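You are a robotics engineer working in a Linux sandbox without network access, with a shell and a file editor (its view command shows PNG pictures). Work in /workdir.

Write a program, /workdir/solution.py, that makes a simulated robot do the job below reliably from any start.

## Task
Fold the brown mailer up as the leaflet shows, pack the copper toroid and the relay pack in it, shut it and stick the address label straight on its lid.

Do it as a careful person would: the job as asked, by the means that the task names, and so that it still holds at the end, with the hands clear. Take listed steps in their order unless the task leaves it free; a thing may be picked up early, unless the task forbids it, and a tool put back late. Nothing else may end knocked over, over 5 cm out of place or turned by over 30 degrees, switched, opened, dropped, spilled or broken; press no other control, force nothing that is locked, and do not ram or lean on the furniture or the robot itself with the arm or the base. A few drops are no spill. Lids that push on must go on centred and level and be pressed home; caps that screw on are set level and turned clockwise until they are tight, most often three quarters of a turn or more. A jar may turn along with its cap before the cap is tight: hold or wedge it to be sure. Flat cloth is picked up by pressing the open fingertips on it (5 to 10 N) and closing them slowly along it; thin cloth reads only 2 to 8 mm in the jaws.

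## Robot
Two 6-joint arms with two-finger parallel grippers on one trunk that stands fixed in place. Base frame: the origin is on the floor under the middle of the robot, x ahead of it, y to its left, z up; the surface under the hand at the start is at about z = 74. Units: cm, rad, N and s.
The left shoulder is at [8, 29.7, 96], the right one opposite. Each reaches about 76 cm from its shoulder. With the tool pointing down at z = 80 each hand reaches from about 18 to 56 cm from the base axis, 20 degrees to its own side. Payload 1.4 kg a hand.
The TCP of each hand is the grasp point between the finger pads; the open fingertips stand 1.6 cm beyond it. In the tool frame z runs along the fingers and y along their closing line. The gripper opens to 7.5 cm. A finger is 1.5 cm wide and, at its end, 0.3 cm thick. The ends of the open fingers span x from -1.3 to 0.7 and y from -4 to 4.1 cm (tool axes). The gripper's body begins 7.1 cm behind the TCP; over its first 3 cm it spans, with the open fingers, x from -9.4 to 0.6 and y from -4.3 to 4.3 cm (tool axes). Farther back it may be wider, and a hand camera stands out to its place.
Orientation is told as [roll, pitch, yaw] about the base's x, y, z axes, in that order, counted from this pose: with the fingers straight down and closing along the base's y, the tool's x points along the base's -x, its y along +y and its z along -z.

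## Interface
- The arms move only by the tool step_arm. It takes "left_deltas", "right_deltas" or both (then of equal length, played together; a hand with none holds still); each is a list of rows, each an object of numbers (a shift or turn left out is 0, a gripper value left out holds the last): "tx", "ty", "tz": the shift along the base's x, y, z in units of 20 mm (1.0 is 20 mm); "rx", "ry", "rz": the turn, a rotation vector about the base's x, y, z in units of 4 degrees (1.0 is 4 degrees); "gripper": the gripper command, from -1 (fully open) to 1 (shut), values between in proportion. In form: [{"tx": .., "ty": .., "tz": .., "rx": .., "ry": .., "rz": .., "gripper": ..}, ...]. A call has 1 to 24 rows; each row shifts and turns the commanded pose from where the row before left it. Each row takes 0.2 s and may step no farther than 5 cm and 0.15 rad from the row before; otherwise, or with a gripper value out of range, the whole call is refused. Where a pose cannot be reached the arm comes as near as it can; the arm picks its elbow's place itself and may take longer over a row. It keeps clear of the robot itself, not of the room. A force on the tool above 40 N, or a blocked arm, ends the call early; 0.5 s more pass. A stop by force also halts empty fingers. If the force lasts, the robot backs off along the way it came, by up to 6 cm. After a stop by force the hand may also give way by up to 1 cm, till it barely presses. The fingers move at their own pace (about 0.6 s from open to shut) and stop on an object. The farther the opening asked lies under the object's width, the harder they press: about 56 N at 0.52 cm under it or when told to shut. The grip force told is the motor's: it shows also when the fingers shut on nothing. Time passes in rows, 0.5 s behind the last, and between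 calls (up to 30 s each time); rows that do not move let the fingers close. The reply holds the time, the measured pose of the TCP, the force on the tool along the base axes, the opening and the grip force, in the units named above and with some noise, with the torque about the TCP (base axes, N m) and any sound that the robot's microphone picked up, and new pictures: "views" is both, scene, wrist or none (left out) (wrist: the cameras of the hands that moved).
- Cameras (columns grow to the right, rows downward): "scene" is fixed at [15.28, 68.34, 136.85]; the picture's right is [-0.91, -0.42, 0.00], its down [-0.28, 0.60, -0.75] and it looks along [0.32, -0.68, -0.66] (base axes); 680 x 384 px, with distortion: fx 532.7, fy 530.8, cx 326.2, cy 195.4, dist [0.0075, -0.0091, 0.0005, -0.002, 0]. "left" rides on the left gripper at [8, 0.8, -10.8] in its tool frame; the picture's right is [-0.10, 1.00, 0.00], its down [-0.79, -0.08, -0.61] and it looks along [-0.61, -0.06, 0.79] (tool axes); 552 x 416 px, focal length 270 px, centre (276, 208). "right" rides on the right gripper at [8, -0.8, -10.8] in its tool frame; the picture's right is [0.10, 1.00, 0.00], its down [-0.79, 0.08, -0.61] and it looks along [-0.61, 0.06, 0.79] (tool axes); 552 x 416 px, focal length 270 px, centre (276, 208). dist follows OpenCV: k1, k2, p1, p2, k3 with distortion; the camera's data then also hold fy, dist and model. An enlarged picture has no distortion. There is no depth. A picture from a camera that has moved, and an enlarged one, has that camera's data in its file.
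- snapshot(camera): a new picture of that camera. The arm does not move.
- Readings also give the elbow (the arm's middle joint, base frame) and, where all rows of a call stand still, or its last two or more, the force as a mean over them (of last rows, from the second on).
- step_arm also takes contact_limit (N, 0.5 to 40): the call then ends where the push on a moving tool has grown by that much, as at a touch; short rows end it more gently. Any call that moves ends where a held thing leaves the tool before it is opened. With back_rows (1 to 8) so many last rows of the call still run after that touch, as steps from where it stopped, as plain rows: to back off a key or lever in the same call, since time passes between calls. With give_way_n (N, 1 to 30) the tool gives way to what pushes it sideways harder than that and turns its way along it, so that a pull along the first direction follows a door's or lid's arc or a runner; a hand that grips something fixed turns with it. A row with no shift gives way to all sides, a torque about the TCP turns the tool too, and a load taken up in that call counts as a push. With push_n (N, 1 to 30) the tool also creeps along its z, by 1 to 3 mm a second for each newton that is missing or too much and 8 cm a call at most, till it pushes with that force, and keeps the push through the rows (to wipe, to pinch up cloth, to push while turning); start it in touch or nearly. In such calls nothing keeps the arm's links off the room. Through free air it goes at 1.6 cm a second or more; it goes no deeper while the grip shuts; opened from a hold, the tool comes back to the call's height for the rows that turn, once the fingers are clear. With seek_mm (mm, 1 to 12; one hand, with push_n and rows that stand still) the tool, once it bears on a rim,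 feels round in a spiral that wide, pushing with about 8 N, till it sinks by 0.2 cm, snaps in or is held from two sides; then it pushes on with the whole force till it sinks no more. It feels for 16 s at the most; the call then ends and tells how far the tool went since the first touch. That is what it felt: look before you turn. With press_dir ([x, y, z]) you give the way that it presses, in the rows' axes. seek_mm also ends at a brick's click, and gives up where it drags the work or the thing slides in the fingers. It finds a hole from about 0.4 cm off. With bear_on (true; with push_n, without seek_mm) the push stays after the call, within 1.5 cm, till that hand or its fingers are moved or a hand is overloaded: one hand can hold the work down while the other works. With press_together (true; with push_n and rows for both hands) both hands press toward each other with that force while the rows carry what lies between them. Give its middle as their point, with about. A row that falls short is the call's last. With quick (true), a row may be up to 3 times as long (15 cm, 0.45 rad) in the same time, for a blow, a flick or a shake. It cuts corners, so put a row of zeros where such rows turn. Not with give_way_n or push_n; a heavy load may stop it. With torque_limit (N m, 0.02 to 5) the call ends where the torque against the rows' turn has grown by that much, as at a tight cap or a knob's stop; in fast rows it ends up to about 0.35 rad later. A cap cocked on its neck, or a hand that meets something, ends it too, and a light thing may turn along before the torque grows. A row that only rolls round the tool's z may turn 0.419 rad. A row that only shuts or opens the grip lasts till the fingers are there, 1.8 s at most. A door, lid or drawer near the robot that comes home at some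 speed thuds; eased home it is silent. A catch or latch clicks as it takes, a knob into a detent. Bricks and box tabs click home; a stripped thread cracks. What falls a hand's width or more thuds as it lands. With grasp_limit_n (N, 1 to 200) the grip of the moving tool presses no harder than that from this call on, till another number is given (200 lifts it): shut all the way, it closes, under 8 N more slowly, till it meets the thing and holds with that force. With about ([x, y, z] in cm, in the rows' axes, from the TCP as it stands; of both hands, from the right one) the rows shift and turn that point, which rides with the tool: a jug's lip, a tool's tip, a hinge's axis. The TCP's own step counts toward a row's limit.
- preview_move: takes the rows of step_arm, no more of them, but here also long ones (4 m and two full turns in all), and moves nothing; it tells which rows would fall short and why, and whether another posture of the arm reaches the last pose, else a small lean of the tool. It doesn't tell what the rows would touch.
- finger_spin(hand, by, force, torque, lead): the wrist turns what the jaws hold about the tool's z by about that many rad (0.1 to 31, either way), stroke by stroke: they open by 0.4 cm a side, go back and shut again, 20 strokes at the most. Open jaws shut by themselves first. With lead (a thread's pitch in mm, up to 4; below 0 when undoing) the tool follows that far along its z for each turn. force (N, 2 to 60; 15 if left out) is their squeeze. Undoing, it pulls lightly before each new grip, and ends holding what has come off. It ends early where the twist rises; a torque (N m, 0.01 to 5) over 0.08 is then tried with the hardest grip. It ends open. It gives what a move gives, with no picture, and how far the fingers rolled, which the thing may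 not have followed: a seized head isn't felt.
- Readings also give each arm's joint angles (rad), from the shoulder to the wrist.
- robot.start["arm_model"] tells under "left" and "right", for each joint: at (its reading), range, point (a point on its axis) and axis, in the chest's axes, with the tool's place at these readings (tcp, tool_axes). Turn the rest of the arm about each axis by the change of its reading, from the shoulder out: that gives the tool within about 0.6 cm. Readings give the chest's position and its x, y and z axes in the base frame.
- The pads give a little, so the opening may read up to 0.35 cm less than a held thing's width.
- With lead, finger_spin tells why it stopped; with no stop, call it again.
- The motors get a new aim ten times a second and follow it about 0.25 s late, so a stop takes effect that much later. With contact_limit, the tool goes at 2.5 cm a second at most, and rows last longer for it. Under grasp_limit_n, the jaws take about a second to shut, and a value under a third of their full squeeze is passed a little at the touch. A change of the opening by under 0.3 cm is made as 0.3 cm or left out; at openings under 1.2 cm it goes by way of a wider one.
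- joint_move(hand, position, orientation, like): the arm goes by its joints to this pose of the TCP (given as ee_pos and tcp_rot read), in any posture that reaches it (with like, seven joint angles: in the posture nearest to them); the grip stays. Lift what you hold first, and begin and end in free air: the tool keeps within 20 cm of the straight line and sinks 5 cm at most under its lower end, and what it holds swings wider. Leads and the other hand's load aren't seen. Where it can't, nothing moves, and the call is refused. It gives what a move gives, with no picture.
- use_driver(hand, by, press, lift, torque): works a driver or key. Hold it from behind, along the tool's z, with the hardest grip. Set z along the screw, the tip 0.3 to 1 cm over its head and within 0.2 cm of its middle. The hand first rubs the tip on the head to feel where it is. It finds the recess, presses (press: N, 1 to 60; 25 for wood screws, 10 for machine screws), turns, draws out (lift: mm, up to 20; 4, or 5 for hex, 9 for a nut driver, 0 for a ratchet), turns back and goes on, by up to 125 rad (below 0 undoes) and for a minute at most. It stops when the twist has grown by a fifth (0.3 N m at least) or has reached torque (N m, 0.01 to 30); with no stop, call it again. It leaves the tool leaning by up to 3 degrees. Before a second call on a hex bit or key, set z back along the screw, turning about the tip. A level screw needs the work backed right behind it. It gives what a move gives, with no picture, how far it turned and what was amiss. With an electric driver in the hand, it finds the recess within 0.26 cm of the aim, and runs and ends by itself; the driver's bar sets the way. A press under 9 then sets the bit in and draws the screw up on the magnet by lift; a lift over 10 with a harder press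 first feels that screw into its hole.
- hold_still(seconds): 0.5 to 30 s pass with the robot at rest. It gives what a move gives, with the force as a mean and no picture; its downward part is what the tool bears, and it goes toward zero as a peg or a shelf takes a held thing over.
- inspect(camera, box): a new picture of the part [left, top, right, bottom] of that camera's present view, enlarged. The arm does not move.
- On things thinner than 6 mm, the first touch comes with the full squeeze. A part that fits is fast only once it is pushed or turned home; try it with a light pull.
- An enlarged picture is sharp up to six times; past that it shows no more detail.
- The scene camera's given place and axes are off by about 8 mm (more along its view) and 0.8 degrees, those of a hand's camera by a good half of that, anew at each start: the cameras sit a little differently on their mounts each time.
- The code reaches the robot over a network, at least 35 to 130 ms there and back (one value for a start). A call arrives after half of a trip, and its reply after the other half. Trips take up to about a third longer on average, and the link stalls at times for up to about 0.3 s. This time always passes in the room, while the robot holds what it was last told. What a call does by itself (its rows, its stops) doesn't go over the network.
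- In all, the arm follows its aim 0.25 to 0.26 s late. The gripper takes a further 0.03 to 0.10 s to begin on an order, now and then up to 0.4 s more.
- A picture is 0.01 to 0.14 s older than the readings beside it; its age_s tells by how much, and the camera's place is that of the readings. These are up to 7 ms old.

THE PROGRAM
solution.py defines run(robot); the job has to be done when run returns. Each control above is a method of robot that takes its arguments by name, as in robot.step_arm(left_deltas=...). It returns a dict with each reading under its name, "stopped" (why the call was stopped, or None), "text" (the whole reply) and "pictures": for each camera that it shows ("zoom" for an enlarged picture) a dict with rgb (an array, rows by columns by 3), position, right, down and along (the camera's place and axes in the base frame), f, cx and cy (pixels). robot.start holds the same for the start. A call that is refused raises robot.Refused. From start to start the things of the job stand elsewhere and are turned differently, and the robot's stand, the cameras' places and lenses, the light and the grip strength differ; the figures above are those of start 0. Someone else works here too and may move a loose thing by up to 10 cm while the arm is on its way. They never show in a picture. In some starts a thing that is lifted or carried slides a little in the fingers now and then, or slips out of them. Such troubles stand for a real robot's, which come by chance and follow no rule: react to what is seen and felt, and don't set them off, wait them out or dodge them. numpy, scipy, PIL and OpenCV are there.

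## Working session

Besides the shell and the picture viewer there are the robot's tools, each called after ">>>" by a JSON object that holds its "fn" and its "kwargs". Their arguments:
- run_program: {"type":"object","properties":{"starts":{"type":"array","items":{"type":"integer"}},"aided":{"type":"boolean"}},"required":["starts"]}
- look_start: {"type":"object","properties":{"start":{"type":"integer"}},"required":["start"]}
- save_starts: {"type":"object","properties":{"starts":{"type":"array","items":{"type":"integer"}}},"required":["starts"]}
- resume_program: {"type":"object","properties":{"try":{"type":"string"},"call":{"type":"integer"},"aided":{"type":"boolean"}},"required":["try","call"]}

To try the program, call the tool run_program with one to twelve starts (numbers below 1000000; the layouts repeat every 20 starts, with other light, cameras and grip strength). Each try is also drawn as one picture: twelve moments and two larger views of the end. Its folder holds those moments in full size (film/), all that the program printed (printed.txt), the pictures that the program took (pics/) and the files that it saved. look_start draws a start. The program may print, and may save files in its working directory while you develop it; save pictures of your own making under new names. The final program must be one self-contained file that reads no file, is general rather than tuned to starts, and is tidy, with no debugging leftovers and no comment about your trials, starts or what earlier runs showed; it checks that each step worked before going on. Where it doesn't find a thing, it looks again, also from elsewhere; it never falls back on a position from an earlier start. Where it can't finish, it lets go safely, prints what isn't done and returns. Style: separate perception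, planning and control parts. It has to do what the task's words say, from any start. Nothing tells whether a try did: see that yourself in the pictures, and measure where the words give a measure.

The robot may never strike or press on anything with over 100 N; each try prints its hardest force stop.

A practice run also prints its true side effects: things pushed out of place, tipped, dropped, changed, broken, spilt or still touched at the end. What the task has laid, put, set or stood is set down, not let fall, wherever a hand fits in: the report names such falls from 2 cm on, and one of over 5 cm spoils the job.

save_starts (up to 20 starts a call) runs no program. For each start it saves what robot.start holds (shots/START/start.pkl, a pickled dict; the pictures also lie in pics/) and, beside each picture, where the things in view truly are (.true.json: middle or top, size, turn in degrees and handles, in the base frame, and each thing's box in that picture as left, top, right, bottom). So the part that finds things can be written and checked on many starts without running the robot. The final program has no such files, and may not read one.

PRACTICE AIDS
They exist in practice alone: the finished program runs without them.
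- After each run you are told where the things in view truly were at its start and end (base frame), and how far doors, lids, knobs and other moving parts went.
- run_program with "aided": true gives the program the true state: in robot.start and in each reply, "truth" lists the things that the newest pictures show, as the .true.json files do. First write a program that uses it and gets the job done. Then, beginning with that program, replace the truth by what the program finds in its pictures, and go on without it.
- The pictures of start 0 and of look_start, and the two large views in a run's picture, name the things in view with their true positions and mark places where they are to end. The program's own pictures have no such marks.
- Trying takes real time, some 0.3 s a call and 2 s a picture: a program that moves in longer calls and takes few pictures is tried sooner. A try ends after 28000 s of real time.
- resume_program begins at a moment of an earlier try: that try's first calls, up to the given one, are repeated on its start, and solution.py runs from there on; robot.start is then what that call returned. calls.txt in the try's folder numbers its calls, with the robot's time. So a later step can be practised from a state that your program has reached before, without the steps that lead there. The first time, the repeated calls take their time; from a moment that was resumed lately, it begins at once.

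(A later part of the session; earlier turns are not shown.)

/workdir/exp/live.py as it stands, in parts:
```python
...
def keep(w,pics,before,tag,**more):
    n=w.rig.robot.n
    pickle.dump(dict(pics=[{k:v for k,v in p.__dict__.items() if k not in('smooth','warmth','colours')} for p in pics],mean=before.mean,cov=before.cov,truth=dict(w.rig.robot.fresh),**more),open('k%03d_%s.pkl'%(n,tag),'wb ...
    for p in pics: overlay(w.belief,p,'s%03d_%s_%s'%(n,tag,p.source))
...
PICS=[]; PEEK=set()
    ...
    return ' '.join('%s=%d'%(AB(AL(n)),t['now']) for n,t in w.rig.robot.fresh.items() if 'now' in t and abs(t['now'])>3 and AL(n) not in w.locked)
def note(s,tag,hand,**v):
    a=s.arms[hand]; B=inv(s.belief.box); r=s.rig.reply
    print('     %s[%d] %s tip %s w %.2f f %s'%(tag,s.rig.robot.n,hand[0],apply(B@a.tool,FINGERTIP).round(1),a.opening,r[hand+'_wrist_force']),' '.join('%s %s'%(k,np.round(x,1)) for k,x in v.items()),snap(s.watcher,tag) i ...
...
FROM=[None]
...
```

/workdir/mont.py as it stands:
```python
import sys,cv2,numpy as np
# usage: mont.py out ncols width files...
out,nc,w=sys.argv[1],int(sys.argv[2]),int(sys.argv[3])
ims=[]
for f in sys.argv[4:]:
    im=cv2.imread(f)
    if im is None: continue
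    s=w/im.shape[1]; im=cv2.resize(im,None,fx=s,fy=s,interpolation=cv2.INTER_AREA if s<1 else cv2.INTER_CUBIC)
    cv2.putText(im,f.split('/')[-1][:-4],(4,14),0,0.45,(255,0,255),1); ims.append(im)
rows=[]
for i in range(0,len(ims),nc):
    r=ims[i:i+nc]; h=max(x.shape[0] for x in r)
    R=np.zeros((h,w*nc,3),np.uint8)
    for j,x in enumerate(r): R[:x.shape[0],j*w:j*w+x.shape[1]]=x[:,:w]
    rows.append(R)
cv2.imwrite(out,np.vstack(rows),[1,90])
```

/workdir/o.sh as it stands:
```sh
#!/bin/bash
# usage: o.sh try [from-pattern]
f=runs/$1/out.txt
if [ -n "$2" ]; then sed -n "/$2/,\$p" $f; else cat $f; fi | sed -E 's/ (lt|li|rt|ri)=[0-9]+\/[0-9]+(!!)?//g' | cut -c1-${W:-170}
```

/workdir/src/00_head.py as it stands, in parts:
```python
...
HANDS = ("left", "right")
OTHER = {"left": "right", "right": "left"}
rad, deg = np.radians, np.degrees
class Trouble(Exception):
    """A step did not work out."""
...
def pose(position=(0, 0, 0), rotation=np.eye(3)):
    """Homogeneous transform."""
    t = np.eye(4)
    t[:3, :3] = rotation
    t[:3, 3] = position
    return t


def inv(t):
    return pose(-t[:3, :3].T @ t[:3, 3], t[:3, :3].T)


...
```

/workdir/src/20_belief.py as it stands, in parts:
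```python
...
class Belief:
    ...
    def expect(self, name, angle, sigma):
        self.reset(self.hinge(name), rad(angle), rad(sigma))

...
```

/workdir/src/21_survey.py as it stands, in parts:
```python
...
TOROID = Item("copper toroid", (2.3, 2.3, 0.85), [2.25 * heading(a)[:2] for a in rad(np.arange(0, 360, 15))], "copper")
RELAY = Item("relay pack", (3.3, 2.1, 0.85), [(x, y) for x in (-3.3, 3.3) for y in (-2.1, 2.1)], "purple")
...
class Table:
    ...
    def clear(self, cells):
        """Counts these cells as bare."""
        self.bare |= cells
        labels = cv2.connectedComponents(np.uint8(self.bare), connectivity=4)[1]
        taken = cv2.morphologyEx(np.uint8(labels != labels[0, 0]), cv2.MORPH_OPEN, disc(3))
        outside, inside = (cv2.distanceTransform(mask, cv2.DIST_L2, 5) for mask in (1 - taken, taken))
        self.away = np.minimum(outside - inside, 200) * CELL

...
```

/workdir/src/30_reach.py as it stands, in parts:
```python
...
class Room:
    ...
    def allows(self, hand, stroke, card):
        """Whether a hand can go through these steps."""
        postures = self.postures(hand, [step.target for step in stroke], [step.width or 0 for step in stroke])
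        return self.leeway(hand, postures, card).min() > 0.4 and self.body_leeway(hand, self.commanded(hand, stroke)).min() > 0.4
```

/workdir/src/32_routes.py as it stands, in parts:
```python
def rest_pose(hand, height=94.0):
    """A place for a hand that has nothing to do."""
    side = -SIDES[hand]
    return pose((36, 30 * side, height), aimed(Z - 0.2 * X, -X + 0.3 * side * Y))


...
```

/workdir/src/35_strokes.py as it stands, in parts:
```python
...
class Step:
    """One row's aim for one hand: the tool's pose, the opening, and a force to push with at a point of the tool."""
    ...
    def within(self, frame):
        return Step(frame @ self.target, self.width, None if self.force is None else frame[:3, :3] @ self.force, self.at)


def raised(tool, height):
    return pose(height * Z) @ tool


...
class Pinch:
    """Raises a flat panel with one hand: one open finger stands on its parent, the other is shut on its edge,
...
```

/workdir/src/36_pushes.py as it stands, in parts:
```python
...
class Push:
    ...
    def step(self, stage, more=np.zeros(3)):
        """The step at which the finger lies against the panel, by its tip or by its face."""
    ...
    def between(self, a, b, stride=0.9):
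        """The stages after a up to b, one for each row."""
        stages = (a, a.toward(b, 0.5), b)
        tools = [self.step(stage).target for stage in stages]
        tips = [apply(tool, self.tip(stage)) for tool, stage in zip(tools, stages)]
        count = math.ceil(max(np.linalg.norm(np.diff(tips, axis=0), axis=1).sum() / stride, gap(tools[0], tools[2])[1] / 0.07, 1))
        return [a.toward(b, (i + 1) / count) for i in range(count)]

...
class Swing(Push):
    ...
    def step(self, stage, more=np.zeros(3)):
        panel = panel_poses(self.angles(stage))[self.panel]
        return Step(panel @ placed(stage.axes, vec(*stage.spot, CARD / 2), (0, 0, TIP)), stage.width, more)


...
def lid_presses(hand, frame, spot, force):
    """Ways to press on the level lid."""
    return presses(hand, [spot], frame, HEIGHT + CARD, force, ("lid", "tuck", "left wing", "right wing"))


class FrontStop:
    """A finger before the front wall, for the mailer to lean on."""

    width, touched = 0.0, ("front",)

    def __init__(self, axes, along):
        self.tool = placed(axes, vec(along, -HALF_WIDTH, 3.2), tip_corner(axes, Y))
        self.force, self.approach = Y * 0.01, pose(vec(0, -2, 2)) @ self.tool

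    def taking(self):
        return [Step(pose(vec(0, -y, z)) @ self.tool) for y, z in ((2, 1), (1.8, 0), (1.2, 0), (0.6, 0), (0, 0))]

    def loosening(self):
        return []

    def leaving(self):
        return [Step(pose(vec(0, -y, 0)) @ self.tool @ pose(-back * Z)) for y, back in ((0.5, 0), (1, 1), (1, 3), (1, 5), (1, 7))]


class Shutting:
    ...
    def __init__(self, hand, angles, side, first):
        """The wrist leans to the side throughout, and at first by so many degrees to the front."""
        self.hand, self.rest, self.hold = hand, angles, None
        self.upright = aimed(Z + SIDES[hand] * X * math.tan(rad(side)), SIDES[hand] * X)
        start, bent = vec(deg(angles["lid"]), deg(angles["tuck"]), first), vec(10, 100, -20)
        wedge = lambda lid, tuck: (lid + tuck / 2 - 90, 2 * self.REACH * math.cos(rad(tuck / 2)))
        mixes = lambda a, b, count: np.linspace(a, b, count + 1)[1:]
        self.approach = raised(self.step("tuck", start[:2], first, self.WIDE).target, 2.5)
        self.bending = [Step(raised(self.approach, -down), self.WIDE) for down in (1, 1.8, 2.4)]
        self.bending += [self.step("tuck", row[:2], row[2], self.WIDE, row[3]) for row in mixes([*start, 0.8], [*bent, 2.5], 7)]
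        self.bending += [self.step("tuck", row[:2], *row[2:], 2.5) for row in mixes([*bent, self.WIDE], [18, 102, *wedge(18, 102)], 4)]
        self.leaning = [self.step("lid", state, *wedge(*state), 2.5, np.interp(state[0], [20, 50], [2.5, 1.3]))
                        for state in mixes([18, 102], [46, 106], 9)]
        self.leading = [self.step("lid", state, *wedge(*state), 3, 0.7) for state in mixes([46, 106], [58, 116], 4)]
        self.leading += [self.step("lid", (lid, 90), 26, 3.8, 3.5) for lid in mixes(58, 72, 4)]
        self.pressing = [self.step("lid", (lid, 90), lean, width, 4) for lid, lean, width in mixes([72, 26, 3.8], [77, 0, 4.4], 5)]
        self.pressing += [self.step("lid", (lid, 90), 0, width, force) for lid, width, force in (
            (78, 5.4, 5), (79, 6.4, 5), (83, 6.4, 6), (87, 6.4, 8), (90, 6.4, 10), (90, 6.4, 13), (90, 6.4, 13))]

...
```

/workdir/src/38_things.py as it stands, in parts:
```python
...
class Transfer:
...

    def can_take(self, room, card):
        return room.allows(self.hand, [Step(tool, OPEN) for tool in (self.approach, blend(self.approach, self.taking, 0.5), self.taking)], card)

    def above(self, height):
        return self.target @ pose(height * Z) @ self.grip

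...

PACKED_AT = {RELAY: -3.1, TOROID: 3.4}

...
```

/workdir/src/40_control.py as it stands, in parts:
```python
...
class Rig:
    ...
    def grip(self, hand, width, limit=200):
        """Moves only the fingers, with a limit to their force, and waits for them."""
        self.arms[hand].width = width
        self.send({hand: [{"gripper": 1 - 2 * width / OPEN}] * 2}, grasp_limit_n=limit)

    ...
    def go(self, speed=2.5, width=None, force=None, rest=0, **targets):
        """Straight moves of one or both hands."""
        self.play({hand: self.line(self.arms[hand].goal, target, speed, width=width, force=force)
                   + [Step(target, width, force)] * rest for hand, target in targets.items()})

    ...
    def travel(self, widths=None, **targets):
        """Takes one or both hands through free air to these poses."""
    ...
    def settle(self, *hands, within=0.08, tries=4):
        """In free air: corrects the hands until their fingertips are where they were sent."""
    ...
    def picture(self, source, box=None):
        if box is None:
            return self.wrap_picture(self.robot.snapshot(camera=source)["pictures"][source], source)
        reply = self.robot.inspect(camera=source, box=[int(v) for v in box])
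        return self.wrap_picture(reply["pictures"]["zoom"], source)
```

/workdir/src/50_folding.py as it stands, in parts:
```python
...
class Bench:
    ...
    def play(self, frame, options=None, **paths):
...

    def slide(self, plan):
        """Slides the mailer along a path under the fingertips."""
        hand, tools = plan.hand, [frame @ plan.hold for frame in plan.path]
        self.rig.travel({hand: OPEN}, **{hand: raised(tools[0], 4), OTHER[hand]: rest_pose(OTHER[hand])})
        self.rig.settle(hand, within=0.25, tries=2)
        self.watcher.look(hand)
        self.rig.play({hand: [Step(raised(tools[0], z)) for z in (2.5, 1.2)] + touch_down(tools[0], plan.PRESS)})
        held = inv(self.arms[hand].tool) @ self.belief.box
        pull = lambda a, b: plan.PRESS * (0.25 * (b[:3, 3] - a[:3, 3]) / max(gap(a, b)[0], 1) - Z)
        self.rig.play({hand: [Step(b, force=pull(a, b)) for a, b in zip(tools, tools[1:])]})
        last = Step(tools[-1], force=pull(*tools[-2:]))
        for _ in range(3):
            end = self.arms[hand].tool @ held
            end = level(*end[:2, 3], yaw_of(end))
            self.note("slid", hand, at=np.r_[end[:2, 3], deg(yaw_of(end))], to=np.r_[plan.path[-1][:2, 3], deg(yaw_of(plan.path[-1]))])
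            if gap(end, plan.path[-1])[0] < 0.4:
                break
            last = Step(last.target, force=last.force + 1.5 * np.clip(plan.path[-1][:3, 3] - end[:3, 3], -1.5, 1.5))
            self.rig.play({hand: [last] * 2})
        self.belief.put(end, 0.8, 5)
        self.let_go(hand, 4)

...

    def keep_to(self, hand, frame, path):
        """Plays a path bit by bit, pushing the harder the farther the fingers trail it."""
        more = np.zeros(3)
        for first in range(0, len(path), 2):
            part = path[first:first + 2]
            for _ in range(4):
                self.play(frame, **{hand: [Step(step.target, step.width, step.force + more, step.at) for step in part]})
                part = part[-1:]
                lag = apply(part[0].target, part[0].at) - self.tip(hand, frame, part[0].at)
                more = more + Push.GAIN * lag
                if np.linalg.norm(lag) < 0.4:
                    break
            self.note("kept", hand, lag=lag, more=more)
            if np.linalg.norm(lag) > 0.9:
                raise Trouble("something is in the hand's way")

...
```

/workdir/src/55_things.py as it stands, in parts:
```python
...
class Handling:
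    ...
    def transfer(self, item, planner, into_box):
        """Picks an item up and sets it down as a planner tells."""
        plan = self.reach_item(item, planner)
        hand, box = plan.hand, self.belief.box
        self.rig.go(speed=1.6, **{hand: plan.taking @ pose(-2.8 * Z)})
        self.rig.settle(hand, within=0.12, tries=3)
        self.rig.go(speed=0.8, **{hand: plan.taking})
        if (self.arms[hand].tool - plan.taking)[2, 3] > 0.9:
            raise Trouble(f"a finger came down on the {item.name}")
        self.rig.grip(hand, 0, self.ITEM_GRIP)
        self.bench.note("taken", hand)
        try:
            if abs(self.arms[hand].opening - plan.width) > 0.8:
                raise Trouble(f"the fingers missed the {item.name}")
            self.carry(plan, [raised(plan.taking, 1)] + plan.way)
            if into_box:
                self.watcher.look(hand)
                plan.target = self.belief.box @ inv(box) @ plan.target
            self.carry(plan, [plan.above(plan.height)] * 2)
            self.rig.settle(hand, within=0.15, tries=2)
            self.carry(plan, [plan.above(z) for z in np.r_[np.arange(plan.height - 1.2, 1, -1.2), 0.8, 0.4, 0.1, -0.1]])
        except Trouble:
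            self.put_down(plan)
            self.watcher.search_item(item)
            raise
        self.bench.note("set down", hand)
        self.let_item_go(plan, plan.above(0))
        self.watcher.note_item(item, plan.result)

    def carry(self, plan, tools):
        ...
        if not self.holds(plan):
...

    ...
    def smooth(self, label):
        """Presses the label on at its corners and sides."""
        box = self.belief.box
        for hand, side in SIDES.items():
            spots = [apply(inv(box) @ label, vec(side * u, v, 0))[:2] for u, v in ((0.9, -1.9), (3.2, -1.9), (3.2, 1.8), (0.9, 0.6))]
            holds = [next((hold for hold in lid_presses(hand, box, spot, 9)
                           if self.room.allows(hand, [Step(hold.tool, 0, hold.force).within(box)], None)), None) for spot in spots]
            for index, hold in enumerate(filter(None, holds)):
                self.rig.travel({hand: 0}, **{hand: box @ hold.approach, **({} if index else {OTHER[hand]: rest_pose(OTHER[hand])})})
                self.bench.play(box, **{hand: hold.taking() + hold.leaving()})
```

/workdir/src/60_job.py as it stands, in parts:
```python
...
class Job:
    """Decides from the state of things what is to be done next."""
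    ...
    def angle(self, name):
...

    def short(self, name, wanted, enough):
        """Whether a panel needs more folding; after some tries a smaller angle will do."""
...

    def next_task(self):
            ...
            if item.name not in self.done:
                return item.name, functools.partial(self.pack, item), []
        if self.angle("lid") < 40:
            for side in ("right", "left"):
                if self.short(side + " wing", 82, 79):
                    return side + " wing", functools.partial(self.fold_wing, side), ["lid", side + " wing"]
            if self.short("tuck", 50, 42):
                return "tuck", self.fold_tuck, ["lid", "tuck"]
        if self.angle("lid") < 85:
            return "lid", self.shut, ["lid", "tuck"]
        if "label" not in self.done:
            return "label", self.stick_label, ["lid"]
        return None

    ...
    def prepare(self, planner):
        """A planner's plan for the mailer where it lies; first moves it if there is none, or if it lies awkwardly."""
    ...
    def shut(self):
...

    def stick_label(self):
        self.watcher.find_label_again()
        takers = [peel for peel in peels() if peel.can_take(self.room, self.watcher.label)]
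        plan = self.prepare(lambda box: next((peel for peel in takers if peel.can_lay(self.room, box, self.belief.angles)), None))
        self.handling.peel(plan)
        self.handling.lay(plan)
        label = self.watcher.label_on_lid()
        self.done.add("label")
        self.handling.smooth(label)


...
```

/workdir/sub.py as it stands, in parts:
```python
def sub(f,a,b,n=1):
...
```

```bash
cd /workdir; d=runs/123_start34; ./o.sh 123_start34 "TASK lid" | grep "look\[" | head -2;  awk '$1>=622 && $1<=650' $d/log.txt | cut -c1-150; python3 mont.py v/a.jpg 2 760 $d/s624_look_*.jpg $d/s628_look_*.jpg; cat src/22_tracking.py
```

```text
  look[624] box [ 38.1  -0.1 -95. ] err [-0.6  0.1  0. ] front=89/92 tuck=59/62 lg=89/94
  look[628] box [ 38.4  -0.1 -96.8] err [-0.3  0.1 -1.8] front=89/92 tuck=59/62 lg=89/94
623 1141.1 l14r14 [43.51, 0.44, 94.03] w5.57 f[3.5, -2.3, 3.9] | [30.36, -2.23, 81.17] w0.00 f[-0.7, -0.1, 4.9]
625 1143.0 r6 [43.53, 0.43, 94.01] w5.57 f[4.0, -1.2, 3.5] | [32.31, -2.28, 79.2] w0.00 f[-5.0, -1.9, 2.6]
626 1144.0 l2 [43.21, 0.52, 94.07] w5.57 f[10.2, -3.7, 1.1] | [32.32, -2.29, 79.19] w0.00 f[-5.1, -1.4, 2.7]
627 1145.0 l2 [43.06, 0.51, 94.22] w5.57 f[-1.0, 0.8, -3.6] | [32.33, -2.29, 79.19] w0.00 f[-4.2, -0.6, 2.1]
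629 1148.7 l15 [40.55, 0.41, 87.57] w4.50 f[10.6, -3.2, 3.4] | [32.39, -2.28, 79.21] w0.00 f[-3.9, -1.2, 2.4]
631 1150.1 l3 [38.99, 0.58, 86.85] w4.52 f[10.3, -3.2, 2.2] | [32.35, -2.26, 79.21] w0.00 f[-4.1, -0.7, 2.3]
632 1151.6 l2 [39.39, 0.84, 86.79] w4.52 f[2.4, -1.2, 0.9] | [32.23, -2.24, 79.16] w0.00 f[-4.4, -1.7, 2.5]
633 1152.5 l2 [39.53, 0.92, 87.03] w4.50 f[-3.5, 0.7, -1.5] | [32.23, -2.23, 79.16] w0.00 f[-3.9, -0.5, 2.6]
634 1154.2 l3 [39.08, 0.84, 86.56] w4.45 f[8.0, -3.8, 3.2] | [32.24, -2.23, 79.16] w0.00 f[-3.4, -2.0, 3.4]
635 1155.4 l3 [38.47, 0.81, 86.11] w4.45 f[5.8, -2.7, 3.2] | [32.24, -2.23, 79.15] w0.00 f[-4.2, -1.1, 3.1]
636 1157.1 l3 [38.29, 0.79, 85.66] w4.39 f[7.1, -3.2, 4.0] | [32.24, -2.22, 79.15] w0.00 f[-4.0, -1.3, 3.1]
637 1158.0 l2 [38.14, 0.76, 85.6] w4.39 f[5.3, -0.9, 4.4] | [32.25, -2.22, 79.15] w0.00 f[-3.0, -1.1, 3.1]
638 1159.0 l2 [37.83, 0.78, 85.28] w4.39 f[6.7, -2.9, 3.9] | [32.24, -2.22, 79.15] w0.00 f[-3.6, -1.8, 2.8]
640 1160.9 r6 [37.8, 0.78, 85.26] w4.41 f[5.7, -1.3, 4.2] | [29.2, -7.75, 82.83] w0.00 f[1.0, 5.0, -3.9]
641 1162.6 l3 [37.38, 0.83, 84.72] w3.95 f[4.3, -3.2, 1.2] | [29.19, -7.77, 82.82] w0.00 f[2.2, 4.3, -5.2]
642 1163.7 l3 [36.93, 0.88, 84.1] w3.70 f[5.0, -2.3, 1.9] | [29.18, -7.78, 82.81] w0.00 f[2.7, 4.7, -5.0]
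643 1164.9 l3 [36.87, 0.91, 83.65] w3.70 f[0.4, 1.9, 9.6] | [29.18, -7.79, 82.81] w0.00 f[2.4, 3.6, -5.4]
644 1165.9 l2 [36.68, 0.89, 83.51] w3.72 f[0.6, 1.1, 8.6] | [29.18, -7.8, 82.81] w0.00 f[2.5, 3.9, -4.8]
645 1167.1 l3 [36.1, 1.01, 82.39] w3.72 f[-0.5, -0.8, 8.5] | [29.18, -7.8, 82.79] w0.00 f[1.6, 3.9, -4.7]
647 1170.3 l13 [35.13, 1.41, 82.08] w6.35 f[1.8, -0.3, 17.8] | [29.17, -7.83, 82.79] w0.00 f[1.3, 4.7, -3.9]
649 1201.0 hold_still [35.21, 1.34, 82.14] w6.37 f[0.3, 1.3, 18.6] | [29.1, -7.95, 82.76] w0.00 f[2.1, 0.7, -3.3]
650 1202.7 l6 [35.34, 1.4, 84.93] w7.45 f[-1.2, 0.1, -3.5] | [29.1, -7.95, 82.76] w0.00 f[1.0, 2.6, -2.9]
# ---------------------------------------------------------------- perception: the mailer's edges


class Outline:
    """Points along the edges of the mailer's panels."""

    def __init__(self, spacing=0.4):
        points, outward, panel = [], [], []
        for index, (_, _, _, corners) in enumerate(PANELS.values()):
            for a, b in zip(corners, np.roll(corners, -1, 0)):
                count = max(1, int(np.linalg.norm(b - a) / spacing))
                points += [a + (b - a) * (i + 0.5) / count for i in range(count)]
                outward += [np.cross(unit(b - a), Z)] * count
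                panel += [index] * count
        self.points, self.outward, self.panel = np.array(points), np.array(outward), np.array(panel)
        self.carries = np.array([[name in family(hinge) for hinge in HINGES] for name in PANEL_NAMES])


OUTLINE = Outline()


class Model:
    """The mailer at a pose and a set of hinge angles."""

    def __init__(self, box, angles):
        local = panel_poses(angles)
        self.poses = np.array([box @ local[name] for name in PANEL_NAMES])
        own = self.poses[OUTLINE.panel]
        self.points = np.einsum("nij,nj->ni", own[:, :3, :3], OUTLINE.points) + own[:, :3, 3]
        self.outward, self.faces = np.einsum("nij,nj->ni", own[:, :3, :3], OUTLINE.outward), own[:, :3, 2]

    def first_hit(self, eye, rays):
        """For each ray, the depth at which it first meets a panel (inf for none), and that panel's normal."""
        nearest, normals = np.full(len(rays), np.inf), np.zeros_like(rays)
        for t, (_, _, _, corners) in zip(self.poses, PANELS.values()):
            start, way = (eye - t[:3, 3]) @ t[:3, :3], rays @ t[:3, :3]
            depth = (CARD / 2 - start[2]) / np.where(np.abs(way[:, 2]) < 1e-9, 1e-9, way[:, 2])
            spots = (start + depth[:, None] * way)[:, :2]
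            near = np.flatnonzero((depth > 0) & (depth < nearest)
                                  & np.all((spots > corners.min(0)[:2]) & (spots < corners.max(0)[:2]), 1))
            hit = near[inside_polygon(corners, spots[near])] if len(near) else near
            nearest[hit], normals[hit] = depth[hit], t[:3, 2]
        return nearest, normals

    def jacobian(self, belief, chosen, gradients):
        """Rows for residuals with these gradients at some outline points, over the mailer's part of the state."""
        points = self.points[chosen]
        rows = np.zeros((len(points), len(belief.mean)))
        rows[:, belief.part["box"]] = np.c_[gradients, np.cross(points - self.poses[0, :3, 3], gradients)]
        for j, name in enumerate(HINGES):
            _, pivot, axis, _ = PANELS[name]
            t = self.poses[j + 1]
            lever = np.cross(points - apply(t, pivot), gradients) @ (t[:3, :3] @ axis)
            rows[:, belief.hinge(name)] = lever * OUTLINE.carries[OUTLINE.panel[chosen], j]
        return rows


class Edges:
    """The outline points that a picture should show as an edge, with their pixels and outward normals there."""

    def __init__(self, picture, model, among=slice(None)):
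        self.picture, self.model, eye = picture, model, picture.pose[:3, 3]
        chosen = np.arange(len(model.points))[among]
        depth = apply(inv(picture.pose), model.points[chosen])[:, 2]
        pixels = picture.project(model.points[chosen])
        chosen, depth, pixels = (a[(depth > 3) & np.all((pixels > 3) & (pixels < picture.size - 4), 1)] for a in (chosen, depth, pixels))
        points, outward, faces = model.points[chosen], model.outward[chosen], model.faces[chosen]
        tangents = picture.project(points + 0.05 * np.cross(faces, outward)) - pixels
        normals = tangents[:, ::-1] * [1, -1] / (np.linalg.norm(tangents, axis=1, keepdims=True) + 1e-9)
        normals *= np.sign(np.sum(normals * (picture.project(points + 0.05 * outward) - pixels), 1))[:, None]
        scale = picture.f / depth
        probes = pixels + normals * scale[:, None] * vec(0, 0.1, 0.5)[:, None, None]
        hits, behind = model.first_hit(eye, picture.rays(probes.reshape(-1, 2)))
        hits, behind = hits.reshape(3, -1), behind.reshape(3, -1, 3)
        skyline = np.isinf(hits[1:]).all(0)
        stands_out = (hits[1] > depth + 1) | (np.abs(np.sum(behind[2] * faces, 1)) < 0.85)
        keep = skyline | ((hits[0] > depth - 0.3) & (hits[2] > depth - 1) & np.isfinite(hits[2]) & stands_out)
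        self.chosen, self.pixels, self.normals, self.scale, self.skyline = (a[keep] for a in (chosen, pixels, normals, scale, skyline))

    def across(self, image, offsets, border=0.0):
        """An image's values at these offsets (pixels) along each normal."""
        if not len(self.chosen):
            return np.zeros((0, np.shape(offsets)[-1]))
        return sample(image.astype(np.float32), self.pixels[:, None] + self.normals[:, None] * offsets[..., None], border)

    def strengths(self, reach):
        """Offsets, and at each how clear an edge the picture has there (1 is barely clear), where it is not hidden."""
        picture, offsets = self.picture, np.arange(-reach - 2, reach + 2.1, 0.5)
        warmth, light = self.across(picture.warmth, offsets, np.nan), self.across(np.log(picture.colours.light), offsets, np.nan)
        hidden = self.across(picture.colours.hidden, offsets, 1.0) > 0
        cooler = np.nan_to_num(warmth[:, :-4] - warmth[:, 4:]) * (warmth[:, 4:] < 0.3) / 0.07
        shaded = np.nan_to_num(np.abs(light[:, :-4] - light[:, 4:])) * (np.minimum(warmth[:, :-4], warmth[:, 4:]) > 0.36) / 0.12
        clear = ~(hidden[:, :-4] | hidden[:, 4:])
        return offsets[2:-2], np.where(self.skyline[:, None], cooler, np.minimum(shaded, 5)) * clear, clear[:, clear.shape[1] // 2]

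    def matches(self, reach):
        """For the points with a clear edge within reach: their places in these arrays, and that edge's offset."""
        offsets, strengths, seen = self.strengths(reach)
        rows = np.arange(len(strengths))
        best = np.clip(np.argmax(strengths * np.exp(-0.5 * (offsets / reach) ** 2), 1), 2, len(offsets) - 3)
        near = np.maximum(np.stack([strengths[rows, best + k] for k in range(-2, 3)], 1), 0)
        good = np.flatnonzero((strengths[rows, best] > 1) & seen & (self.skyline | (reach <= 12)))
        return good, (offsets[best] + 0.5 * (near @ np.arange(-2, 3)) / (near.sum(1) + 1e-9))[good]

    def support(self):
        """Evidence for the edges being where they are drawn, less that of the table showing inside them."""
        offsets, strengths, seen = self.strengths(3)
        found = np.clip(strengths * np.exp(-0.5 * (offsets / 3) ** 2) / 1.5, 0, 1).max(1, initial=0)
        bare = self.across(self.picture.colours.pale, -0.3 * self.scale[:, None])[:, 0] * self.skyline
        beyond = self.across(self.picture.colours.pale, 0.4 * self.scale[:, None])[:, 0]
        return np.sum((found - np.where(self.skyline & (beyond == 0), 0.1, 0.35) - bare) * seen)

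    def contradictions(self, table):
        """How many probes beside the silhouette show table for card or card for table, and how many tell either."""
        colours, sides = self.picture.colours, self.scale[:, None] * [-0.6, 1.2]
        pale, brown = self.across(colours.pale, sides) > 0.5, self.across(colours.brown, sides) > 0.5
        outside = np.isinf(self.model.first_hit(self.picture.pose[:3, 3], self.picture.rays(self.pixels + self.normals * sides[:, 1:]))[0])
        inside = np.isfinite(self.model.first_hit(self.picture.pose[:3, 3], self.picture.rays(self.pixels + self.normals * sides[:, :1]))[0])
        ground = self.picture.on_level(self.pixels + self.normals * sides[:, 1:], TABLE_Z)
        telling = (inside & outside & self.skyline & table.shows_bare(ground) & (self.picture.rays(self.pixels)[:, 2] < 0) & (pale | brown).all(1))
        return vec(np.sum(telling & (pale[:, 0] | brown[:, 1])), np.sum(telling))


def fit_mailer(belief, pictures, reaches=(20, 12, 8, 5, 3, 3)):
    """Updates the belief from these pictures; returns the number of edge points that agree."""
    prior, precision = belief.mean.copy(), np.linalg.inv(belief.cov)
    for reach in reaches:
        model, rows, misses, trust = Model(belief.box, belief.angles), [], [], []
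        for picture in pictures:
            camera, pivot = belief.place_camera(picture)
            edges = Edges(picture, model)
            good, offsets = edges.matches(reach)
            chosen = edges.chosen[good]
            gradients = picture.gradients(model.points[chosen], edges.normals[good])
            rows.append(model.jacobian(belief, chosen, gradients)
                        - np.c_[gradients, np.cross(model.points[chosen] - pivot, gradients)] @ camera)
            misses.append(offsets)
            trust.append(np.where(edges.skyline[good], 1, 0.15) * min(1.0, (14 / np.median(np.r_[edges.scale, 1])) ** 2))
        rows, misses, trust = np.vstack(rows), np.concatenate(misses), np.concatenate(trust)
        step, sigma = np.zeros_like(prior), max(reach / 4, 0.8)
        for width in (reach / 2, reach / 4, reach / 5, reach / 5):
            weights = trust / (1 + ((misses - rows @ step) / width) ** 2) / sigma ** 2
            information = precision + rows.T @ (rows * weights[:, None])
            step = np.linalg.solve(information, rows.T @ (weights * misses) + precision @ (prior - belief.mean))
        belief.mean = belief.mean + step
    belief.cov = np.linalg.inv(information)
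    for picture in pictures:
        belief.place_camera(picture)
    return int(np.sum(np.abs(misses - rows @ step) < 1))


def fit_blank(belief, pictures):
    """Whether these pictures show the flat blank; fits the belief to them, one after the other."""
    frame = find_blank(pictures)
    if frame is not None:
        belief.put(frame, 2.5, 10)
        for picture in pictures:
            for hand in HANDS:
                belief.hand_moved(hand)
            fit_mailer(belief, [picture], (40, 28, 18, 12, 8, 5, 3, 3))
        for picture in pictures:
            belief.place_camera(picture)
    return frame is not None


def search_hinge(belief, pictures, name):
    """Sets a hinge's angle to the one that these pictures bear out best, with a slight liking for the expected one."""
    expected, (_, pivot, axis, _) = belief.angles[name], PANELS[name]
    carried = OUTLINE.carries[OUTLINE.panel, HINGES.index(name)] & (np.linalg.norm(np.cross(OUTLINE.points - pivot, axis), axis=1) > 0.4)

    def score(angle):
        model = Model(belief.box, {**belief.angles, name: angle})
        return sum(Edges(picture, model, carried).support() for picture in pictures) - 4 * min(1.0, abs(angle - expected) / rad(30))

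    step = 2 if len(family(name)) > 2 else 3
    belief.expect(name, deg(max(rad(np.arange(-6, 116, step)), key=score)), 3)


def reassess(belief, pictures, hinges):
    """Fits the mailer to the pictures when these hinges may stand at any angle."""
    trial = belief.copy()
    fit_mailer(trial, pictures)
    for name in hinges:
        search_hinge(trial, pictures, name)
        belief.expect(name, deg(trial.angles[name]), 3)
    fit_mailer(belief, pictures)


def relocate(belief, pictures, span=13.0):
    """Moves the mailer to where the pictures show card within its silhouette and table around it, if that is elsewhere."""
    box, model = belief.box, Model(belief.box, belief.angles)
    shifts = np.arange(-span, span + 0.1, 1.0)
    frames = np.array([box @ level(x, y, yaw, 0) for yaw in rad(np.arange(-45, 46, 5)) for x in shifts for y in shifts] + [box])
    scores = np.zeros(len(frames))
    for picture in pictures:
        edges = Edges(picture, model)
        evidence = np.float32(picture.colours.brown * 1.0 - picture.colours.pale)
        pixels, normals, scale = (a[edges.skyline][::3] for a in (edges.pixels, edges.normals, edges.scale))
        for beyond in (-0.8, 0.8, 2.0) if len(pixels) else ():
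            points = picture.pose[:3, 3] + picture.rays(pixels + normals * beyond * scale[:, None]) * (picture.f / scale)[:, None]
            moved = apply(inv(box), points) @ np.swapaxes(frames[:, :3, :3], 1, 2) + frames[:, None, :3, 3]
            scores += sample(evidence, picture.project(moved)).sum(1) * (1 if beyond < 0 else -0.5)
    best = frames[np.argmax(scores)]
    if scores[-1] < 0.8 * scores.max():
        belief.put(best, 1.0, 4)


def out_of_place(belief, pictures, table):
    """Whether these pictures contradict the mailer's believed silhouette."""
    model = Model(belief.box, belief.angles)
    against, telling = sum(Edges(picture, model).contradictions(table) for picture in pictures)
    return against > 8 + 0.4 * telling
```

View /workdir/v/a.jpg

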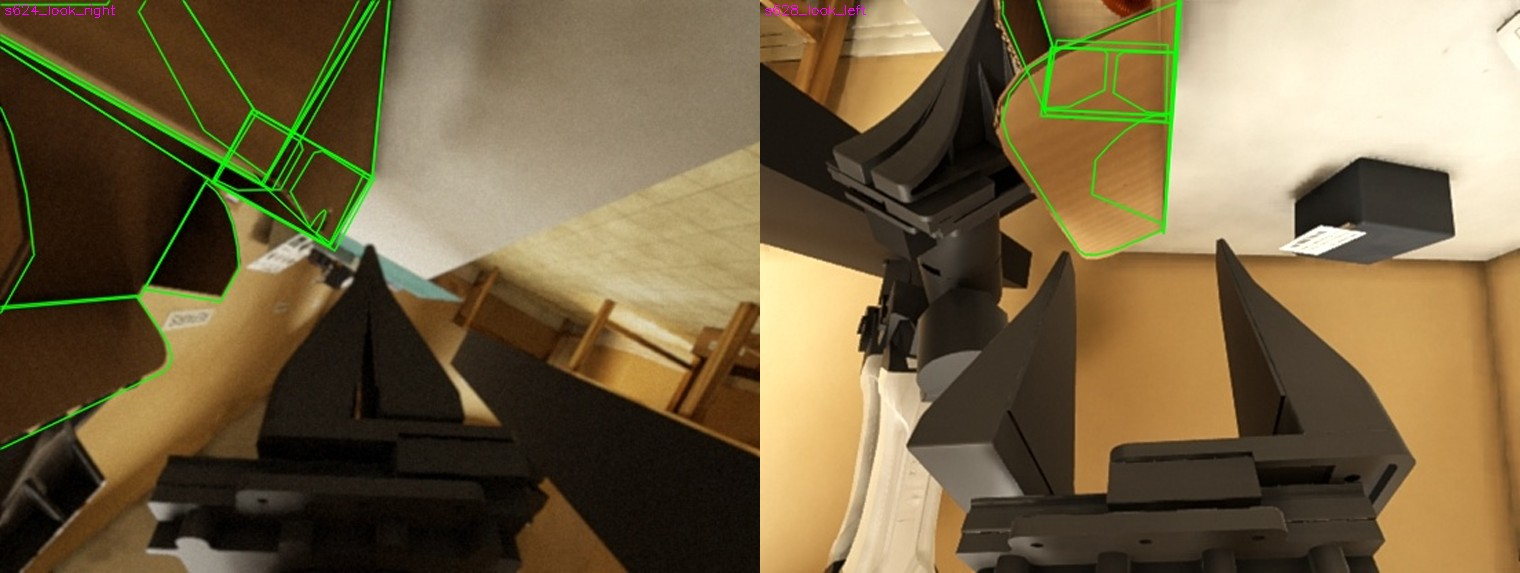

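```bash
cd /workdir
cat > e1.py <<'E'
from sub import *
f='src/55_things.py'
sub(f,'''        self.rig.go(speed=0.8, **{hand: plan.taking})
        if (self.arms[hand].tool - plan.taking)[2, 3] > 0.9:
            raise Trouble(f"a finger came down on the {item.name}")
        self.rig.grip(hand, 0, self.ITEM_GRIP)
''','''        self.rig.go(speed=0.8, **{hand: raised(plan.taking, 0.1)})
        if (self.arms[hand].tool - plan.taking)[2, 3] > 1.1:
            raise Trouble(f"a finger came down on the {item.name}")
        self.rig.settle(hand, within=0.15, tries=3)
        self.rig.grip(hand, 0, self.ITEM_GRIP)
        plan.taken(self.arms[hand].tool)
''')
sub(f,'''        self.rig.settle(hand, within=0.12, tries=3)
        self.rig.go(speed=0.8, **{hand: raised''','''        self.rig.settle(hand, within=0.25, tries=2)
        self.rig.go(speed=0.8, **{hand: raised''')
sub(f,'''            self.carry(plan, [plan.above(z) for z in np.r_[np.arange(plan.height - 1.2, 1, -1.2), 0.8, 0.4, 0.1, -0.1]])
''','''            self.carry(plan, [plan.above(z) for z in np.r_[np.arange(plan.height - 1.2, 1.5, -1.2), 1.2, 0.9]])
            self.rig.settle(hand, within=0.2, tries=2)
            self.carry(plan, [plan.above(z) for z in (0.5, 0.2, -0.1)])
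''')
f='src/38_things.py'
sub(f,'''    def can_take(self, room, card):
''','''    def taken(self, tool):
        """Allows for where along the item the fingers have really shut."""
        along = self.grip[:3, :3] @ inv(self.taking)[:3, :3] @ (tool - self.taking)[:3, 3] * X
        self.grip = pose(along) @ self.grip

    def can_take(self, room, card):
''')
sub(f,'PACKED_AT = {RELAY: -3.1, TOROID: 3.4}','PACKED_AT = {RELAY: -2.8, TOROID: 3.8}')
f='src/36_pushes.py'
sub(f,'''for state in mixes([18, 102], [46, 106], 9)]
        self.leading = [self.step("lid", state, *wedge(*state), 3, 0.7) for state in mixes([46, 106], [58, 116], 4)]''',
'''for state in mixes([18, 102], [46, 106], 8)]
        self.leading = [self.step("lid", state, *wedge(*state), 3, 0.7) for state in ((49, 110), (52, 112), (55, 112), (58, 111))]''')
f='src/50_folding.py'
sub(f,'''                if np.linalg.norm(lag) < 0.4:
                    break
            self.note("kept"''','''                if np.linalg.norm(lag) < 0.25:
                    break
            self.note("kept"''')
sub(f,'''    def keep_to(self''','''    def press_lid(self, hand, hold):
        """Holds the lid down until its crease has taken a set."""
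        self.rig.travel({hand: 0}, **{hand: self.belief.box @ raised(hold.tool, 4.5), OTHER[hand]: rest_pose(OTHER[hand])})
        self.play(self.belief.box, **{hand: [Step(raised(hold.tool, z), force=-Z * 3) for z in (3.5, 2.7, 2, 1.5)] + hold.taking()})
        self.rig.robot.hold_still(seconds=30)
        self.note("pressed", hand)
        self.play(self.belief.box, **{hand: hold.leaving()})
        self.belief.expect("lid", 87, 4)

    def keep_to(self''')
f='src/60_job.py'
sub(f,'''        if self.angle("lid") < 85:
            return "lid", self.shut, ["lid", "tuck"]
''','''        if self.angle("lid") < 66:
            return "lid", self.shut, ["lid", "tuck"]
        if self.short("lid", 86, 78):
            return "lid", self.press_lid, ["lid"]
''')
sub(f,'''    def stick_label(self):''','''    def press_lid(self):
        self.bench.press_lid(*self.prepare(lambda box: lid_press(self.room, box, (0, -2), 13)))

    def stick_label(self):''')
f='src/36_pushes.py'
sub(f,'''class FrontStop:''','''def lid_press(room, frame, spot, force, hands=HANDS):
    """The first hand and hold with room for pressing on a spot of the lid, or None."""
    return next(((hand, hold) for hand in hands for hold in lid_presses(hand, frame, spot, force)
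                 if room.allows(hand, [Step(hold.tool, 0, hold.force).within(frame)], None)), None)


class FrontStop:''')
f='src/55_things.py'
between(f,'''            holds = [next((hold for hold in lid_presses''','''                self.rig.travel({hand: 0}''','''            for index, (_, hold) in enumerate(filter(None, [lid_press(self.room, box, spot, 9, [hand]) for spot in spots])):
''')
f='exp/live.py'
sub(f,'''def note(s,tag,hand,**v):
''','''BOTH=set()
def note(s,tag,hand,**v):
    if tag in BOTH:
        PICS.clear(); ps=[s.rig.picture(h) for h in HANDS]; keep(s.watcher,ps,s.belief,tag,hand=hand)
''')
E
python3 e1.py; cat sub.py; sed -n '/def smooth/,$p' src/55_things.py; cat > exp/p2.py <<'E'
START=int(os.getcwd().split('start')[-1])
if START%2: Pinch.PACE=rad(4.5)
FROM[:]=['119_start34',514]
PEEK|={'wedged','kept','pressed','laid','left','hovering'}
BOTH|={'wedged','kept'}
Job.MOST_TRIES=3
E
python3 build.py exp/live.py exp/p2.py
```

```text
def sub(f,a,b,n=1):
    s=open(f).read(); assert a in s,(f,a); open(f,'w').write(s.replace(a,b) if n==0 else s.replace(a,b,n))
def between(f,a,b,new):
    s=open(f).read(); i=s.index(a); j=s.index(b,i) if b else len(s); open(f,'w').write(s[:i]+new+s[j:])
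    def smooth(self, label):
        """Presses the label on at its corners and sides."""
        box = self.belief.box
        for hand, side in SIDES.items():
            spots = [apply(inv(box) @ label, vec(side * u, v, 0))[:2] for u, v in ((0.9, -1.9), (3.2, -1.9), (3.2, 1.8), (0.9, 0.6))]
            for index, (_, hold) in enumerate(filter(None, [lid_press(self.room, box, spot, 9, [hand]) for spot in spots])):
                self.rig.travel({hand: 0}, **{hand: box @ hold.approach, **({} if index else {OTHER[hand]: rest_pose(OTHER[hand])})})
                self.bench.play(box, **{hand: hold.taking() + hold.leaving()})
```

>>> {"fn": "resume_program", "kwargs": {"try": "119_start34", "call": 514, "aided": true}}

```text
start 34: the program ran to its end; ended at 1339 s after 269 calls; force stops 0; side effects: order label is still touched; picture: runs/124_start34/film.png
truly, at the start (base frame, cm): brown mailer middle [38.2, 2.4, 74.1], turned -85.0 degrees; copper toroid middle [48.5, 26.3, 74.8], turned 20.0 degrees; brown mailer inside top [38.6, 2.4, 74.3], turned -85.0 degrees; relay pack middle [32.5, 27.2, 74.8], turned -124.0 degrees; address label middle [57.9, -29.0, 81.6], turned -109.0 degrees; brown mailer left inner wall middle [36.7, 20.2, 74.1], turned to -0.0 degrees (shut 90.0, open 0.0); brown mailer left wall top middle [36.9, 17.1, 74.1], turned to -0.0 degrees (shut 90.0, open 0.0); brown mailer left outer wall middle [37.2, 14.0, 74.1], turned to -0.0 degrees (shut 90.0, open 0.0); brown mailer left front ear middle [30.2, 12.2, 74.1], turned to -0.0 degrees (shut 90.0, open 0.0); brown mailer left back ear middle [44.5, 13.4, 74.1], turned to 0.0 degrees (shut 90.0, open 0.0); brown mailer right front ear middle [32.0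, -8.6, 74.1], turned to -0.0 degrees (shut 90.0, open 0.0); brown mailer right wall top middle [39.6, -12.3, 74.1], turned to -0.0 degrees (shut 90.0, open 0.0); brown mailer right outer wall middle [39.3, -9.2, 74.1], turned to -0.0 degrees (shut 90.0, open 0.0); brown mailer right inner wall middle [39.8, -15.4, 74.1], turned to -0.0 degrees (shut 90.0, open 0.0); brown mailer front wall middle [31.0, 1.7, 74.1], turned to 0.0 degrees (shut 90.0, open 0.0); brown mailer left lid wing middle [51.8, 13.3, 74.1], turned to 0.0 degrees (shut 90.0, open 0.0)
truly, at the end (base frame, cm): brown mailer middle [38.8, 0.5, 74.1], turned -91.0 degrees; address label middle [38.4, -29.1, 90.8], turned -162.0 degrees; brown mailer left wall top middle [38.9, 9.0, 79.8], turned to 81.4 degrees (shut 90.0, open 0.0); brown mailer right wall top middle [38.6, -8.0, 79.8], turned to 78.5 degrees (shut 90.0, open 0.0); brown mailer left outer wall middle [38.9, 9.4, 77.0], turned to 89.6 degrees (shut 90.0, open 0.0); brown mailer right outer wall middle [38.6, -8.3, 77.0], turned to 89.6 degrees (shut 90.0, open 0.0); brown mailer left inner wall middle [38.9, 8.7, 77.1], turned to 97.8 degrees (shut 90.0, open 0.0); brown mailer left lid wing middle [39.1, 8.2, 77.6], turned to 89.2 degrees (shut 90.0, open 0.0); brown mailer right inner wall middle [38.7, -7.6, 77.2], turned to 100.6 degrees (shut 90.0, open 0.0); brown mailer right lid wing middle [38.8, -7.2, 77.6], turned to 90.5 degrees (shut 90.0, open 0.0); label feeder middle [63.3, -30.8, 77.7], turned -109.0 degrees; brown mailer lid middle [38.8, 0.5, 79.6], turned to 91.3 degrees (shut 90.0, open 0.0); brown mailer tuck flap middle [34.5, 0.6, 76.9], turned to 88.3 degrees (shut 90.0, open 0.0); brown mailer front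 wall middle [34.2, 0.6, 76.9], turned to 89.3 degrees (shut 90.0, open 0.0); brown mailer back wall middle [43.3, 0.4, 77.0], turned to 91.1 degrees (shut 90.0, open 0.0)
truly, parts that move: brown mailer left inner wall turns from 90 (shut) to 0 (open) degrees: -0 at the start, -0 to 97.8 on the way, 97.8 at the end; brown mailer left wall top turns from 90 (shut) to 0 (open) degrees: -0 at the start, -0 to 81.4 on the way, 81.4 at the end; brown mailer left outer wall turns from 90 (shut) to 0 (open) degrees: -0 at the start, -0 to 89.6 on the way, 89.6 at the end; brown mailer left front ear turns from 90 (shut) to 0 (open) degrees: -0 at the start, -0 to 89.4 on the way, 89.4 at the end; brown mailer left back ear turns from 90 (shut) to 0 (open) degrees: 0 at the start, 0 to 89.4 on the way, 89.4 at the end; brown mailer right front ear turns from 90 (shut) to 0 (open) degrees: -0 at the start, -0 to 89.4 on the way, 89.4 at the end; brown mailer right wall top turns from 90 (shut) to 0 (open) degrees: -0 at the start, -0 to 78.9 on the way, 78.5 at the end; brown mailer right outer wall turns from 90 (shut) to 0 (open) degrees: -0 at the start, -0 to 89.6 on the way, 89.6 at the end
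```

```bash
cd /workdir; ./o.sh 124_start34 | grep -v "look\[\| at\[" | cut -c1-200
```

```text
TASK relay pack call 514 t 876 real 0 cpu 0
  item relay pack True [36.7 34.7  1.4] [37.0, 34.7, 74.8] -179.0
     taken[524] l tip [-35.1  -4.7   0.4] w 4.14 f [5.2, -0.5, 0.4]  
     set down[532] l tip [-2.6  1.2  1.1] w 4.14 f [-6.1, 4.9, 2.2]  
  contents ['relay pack'] [(array([-3.28,  1.33,  1.1 ]), 0), (array([-27.55,   7.65,   0.78]), 0)]
  obs[540] box [ 38.3  -0.4 -93.4] err [-0.6  0.  -0.4] front=89/91
TASK copper toroid call 540 t 915 real 29 cpu 2
  item copper toroid True [48.  26.2  0. ] [48.5, 26.3, 74.8] 20.0
     taken[551] l tip [-27.1   8.4   0.5] w 4.45 f [7.3, 0.2, 0.4]  
     set down[561] l tip [4.3 1.5 1.1] w 4.45 f [-5.9, 5.2, 2.3]  
  contents ['relay pack', 'copper toroid'] [(array([-3.44,  1.63,  1.09]), 0), (array([3.57, 1.64, 1.1 ]), 0)]
  obs[569] box [ 37.9  -0.2 -94.4] err [-0.7  0.  -0.4]
TASK right wing call 569 t 958 real 59 cpu 3
     gripped[577] r tip [11.5  4.8 10.9] w 0.21 f [-0.8, -1.9, 5.3]  
     pushed[580] r tip [ 3.8  2.7 10.9] w 0.21 f [-11.7, -10.3, -1.9]  
  obs[588] box [ 37.8   0.6 -93.6] err [-0.7  0.1  0.4] rg=90/91
TASK left wing call 588 t 1019 real 136 cpu 5
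     gripped[596] l tip [-12.    4.9  10.6] w 0.21 f [-5.0, 2.4, 2.1]  
     pushed[599] l tip [-3.7  2.5 10.8] w 0.21 f [-7.5, 5.3, -1.8]  
  obs[607] box [ 38.1   0.8 -94.3] err [-0.6  0.  -0.3] lg=89/94 rg=90/91
TASK tuck call 607 t 1082 real 212 cpu 8
     gripped[617] l tip [-5.7  4.9 16.3] w 0.25 f [1.5, 3.5, 3.6]  
     pushed[620] l tip [-5.4  9.6 13.5] w 0.21 f [-3.0, 2.7, 6.4]  
  obs[628] box [ 38.3  -0.  -91.5] err [-0.6  0.1  0.5] tuck=57/60 lg=89/93 rg=90/91
TASK lid call 628 t 1141 real 300 cpu 10
     wedged[638] l tip [-0.4  1.2 12.1] w 4.50 f [7.0, -2.3, 2.0]  tuck=104 front=89 lid=13 lg=89 rg=90 back=91
     kept[645] l tip [-0.5  0.1 11.3] w 4.52 f [1.8, -2.6, 0.5] lag [ 0.   0.3 -0. ] more [-0.3  2.1 -0.1] tuck=104 front=89 lid=22 lg=89 rg=90 back=91
     kept[651] l tip [-0.5 -0.2 10.9] w 4.46 f [0.9, 0.1, 4.7] lag [-0.  -0.  -0.2] more [-0.2  1.9 -1.1] tuck=111 front=89 lid=23 lg=89 rg=90 back=91
     kept[655] l tip [-0.6 -0.7 10.1] w 4.29 f [7.8, -3.4, 3.3] lag [ 0.  -0.1 -0. ] more [-0.2  1.7 -1.1] tuck=117 front=89 lid=31 lg=89 rg=90 back=91
     kept[659] l tip [-0.6 -1.2  9.4] w 4.29 f [5.7, -3.2, 2.7] lag [ 0.1 -0.1 -0. ] more [-0.1  1.6 -1.1] tuck=117 front=89 lid=38 lg=89 rg=90 back=91
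     leaned[660] l tip [-0.6 -1.2  9.4] w 4.29 f [5.7, -3.2, 2.7]  
     kept[664] l tip [-0.5 -1.6  8.7] w 3.95 f [4.9, -3.5, 2.2] lag [-0.   0.1 -0. ] more [-0.   0.1 -0. ] tuck=122 lid=46 lg=89 front=89 rg=90 back=91
     kept[668] l tip [-0.5 -1.9  8.1] w 3.95 f [3.3, -2.1, 3.7] lag [-0.   0.1 -0. ] more [-0.1  0.2 -0.1] tuck=122 lid=52 lg=89 front=89 rg=90 back=91
   [670] stopped in row 2 (left hand): the held thing left the tool; the commanded pose is now the measured one
     kept[674] l tip [-0.4 -1.8  7.5] w 3.72 f [2.0, -0.5, 5.8] lag [-0.2 -0.1 -0. ] more [-0.5 -0.3 -0.4] tuck=123 lid=59 front=89 lg=89 rg=90 back=91
     kept[678] l tip [-0.4 -2.1  7. ] w 3.72 f [2.4, -0.6, 6.9] lag [-0.1 -0.1 -0.1] more [-0.7 -0.4 -0.6] tuck=120 lid=66 front=89 lg=89 back=91 rg=90
     led[679] l tip [-0.4 -2.1  7. ] w 3.72 f [2.4, -0.6, 6.9]  
     pressed[680] l tip [-1.1 -4.4  5.7] w 6.42 f [-0.7, 0.4, 16.6]  lid=91 tuck=88 front=89 lg=89 back=91 rg=90
  obs[688] box [ 38.2   0.5 -90.4] err [-0.6  0.1  0.6] front=89/90 lid=91/95 lg=89/90 rg=90/90
TASK label call 688 t 1215 real 386 cpu 13
  label right [  57.31  -29.01   81.6  -108.66] [57.9, -29.0, 81.6] -109.0 0
  label right [  56.99  -29.11   81.81 -108.9 ] [57.9, -29.0, 81.6] -109.0 0
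     label[694] r tip [24.6 13.4 11.7] w 2.60 f [6.2, 4.5, -3.9] label [  57.   -29.1   81.8 -108.9] 
     pinched[704] r tip [28.9 17.3  8.1] w 0.02 f [4.7, -1.0, -1.2]  
     loosened[705] r tip [29.7 17.2  8.1] w 0.02 f [5.2, 3.6, -1.0] lag 1.3 
     loosened[706] r tip [26.4 18.5  8.2] w 0.02 f [-6.6, -5.7, 2.3] lag 0.5 
     loosened[707] r tip [30.3 16.8  7.9] w 0.02 f [2.7, 2.6, -0.1] lag 0.7 
     lifted[708] r tip [27.  12.6 11.4] w 0.02 f [6.9, 3.0, -3.2]  
  label left None [39.0, -0.6, 80.2] -93.0 4
label: the fingers did not get the label
     trouble: lid=91 tuck=88 front=89 back=91 rg=90 lg=89 ['stick_label', 'lay']
  obs[723] box [ 38.2   0.5 -90.7] err [-0.6  0.   0.3] front=89/90 lid=91/95 tuck=88/80!! lg=89/90 rg=90/90
TASK label call 723 t 1272 real 446 cpu 18
  label right None [55.9, -27.9, 91.3] 160.0 87
  label right None [58.0, -40.6, 91.0] -148.0 86
  label right None [47.6, -25.5, 91.2] 162.0 87
label: the label was not found
     trouble: rg=90 lg=89 lid=91 back=91 tuck=88 ['stick_label', 'find_label_again']
  obs[752] box [ 38.2   0.5 -90.7] err [-0.6  0.   0.3] front=89/90 lid=91/95 tuck=88/80!! lg=89/90 rg=90/90
TASK label call 752 t 1303 real 489 cpu 22
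  label right None [47.5, -25.6, 91.4] 162.0 87
  label right None [58.2, -38.9, 91.1] 176.0 87
  label right None [58.1, -40.0, 91.0] -156.0 87
label: the label was not found
     trouble: lg=89 lid=91 tuck=88 front=89 back=91 rg=90 ['stick_label', 'find_label_again']
  obs[781] box [ 38.2   0.5 -90.7] err [-0.6  0.   0.3] front=89/90 lid=91/95 tuck=88/80!! lg=89/90 rg=90/90
TASK label call 781 t 1334 real 531 cpu 26
Not done: label: it did not work out in several tries
     trouble: rg=90 lg=89 lid=91 front=89 tuck=88 ['work']
```

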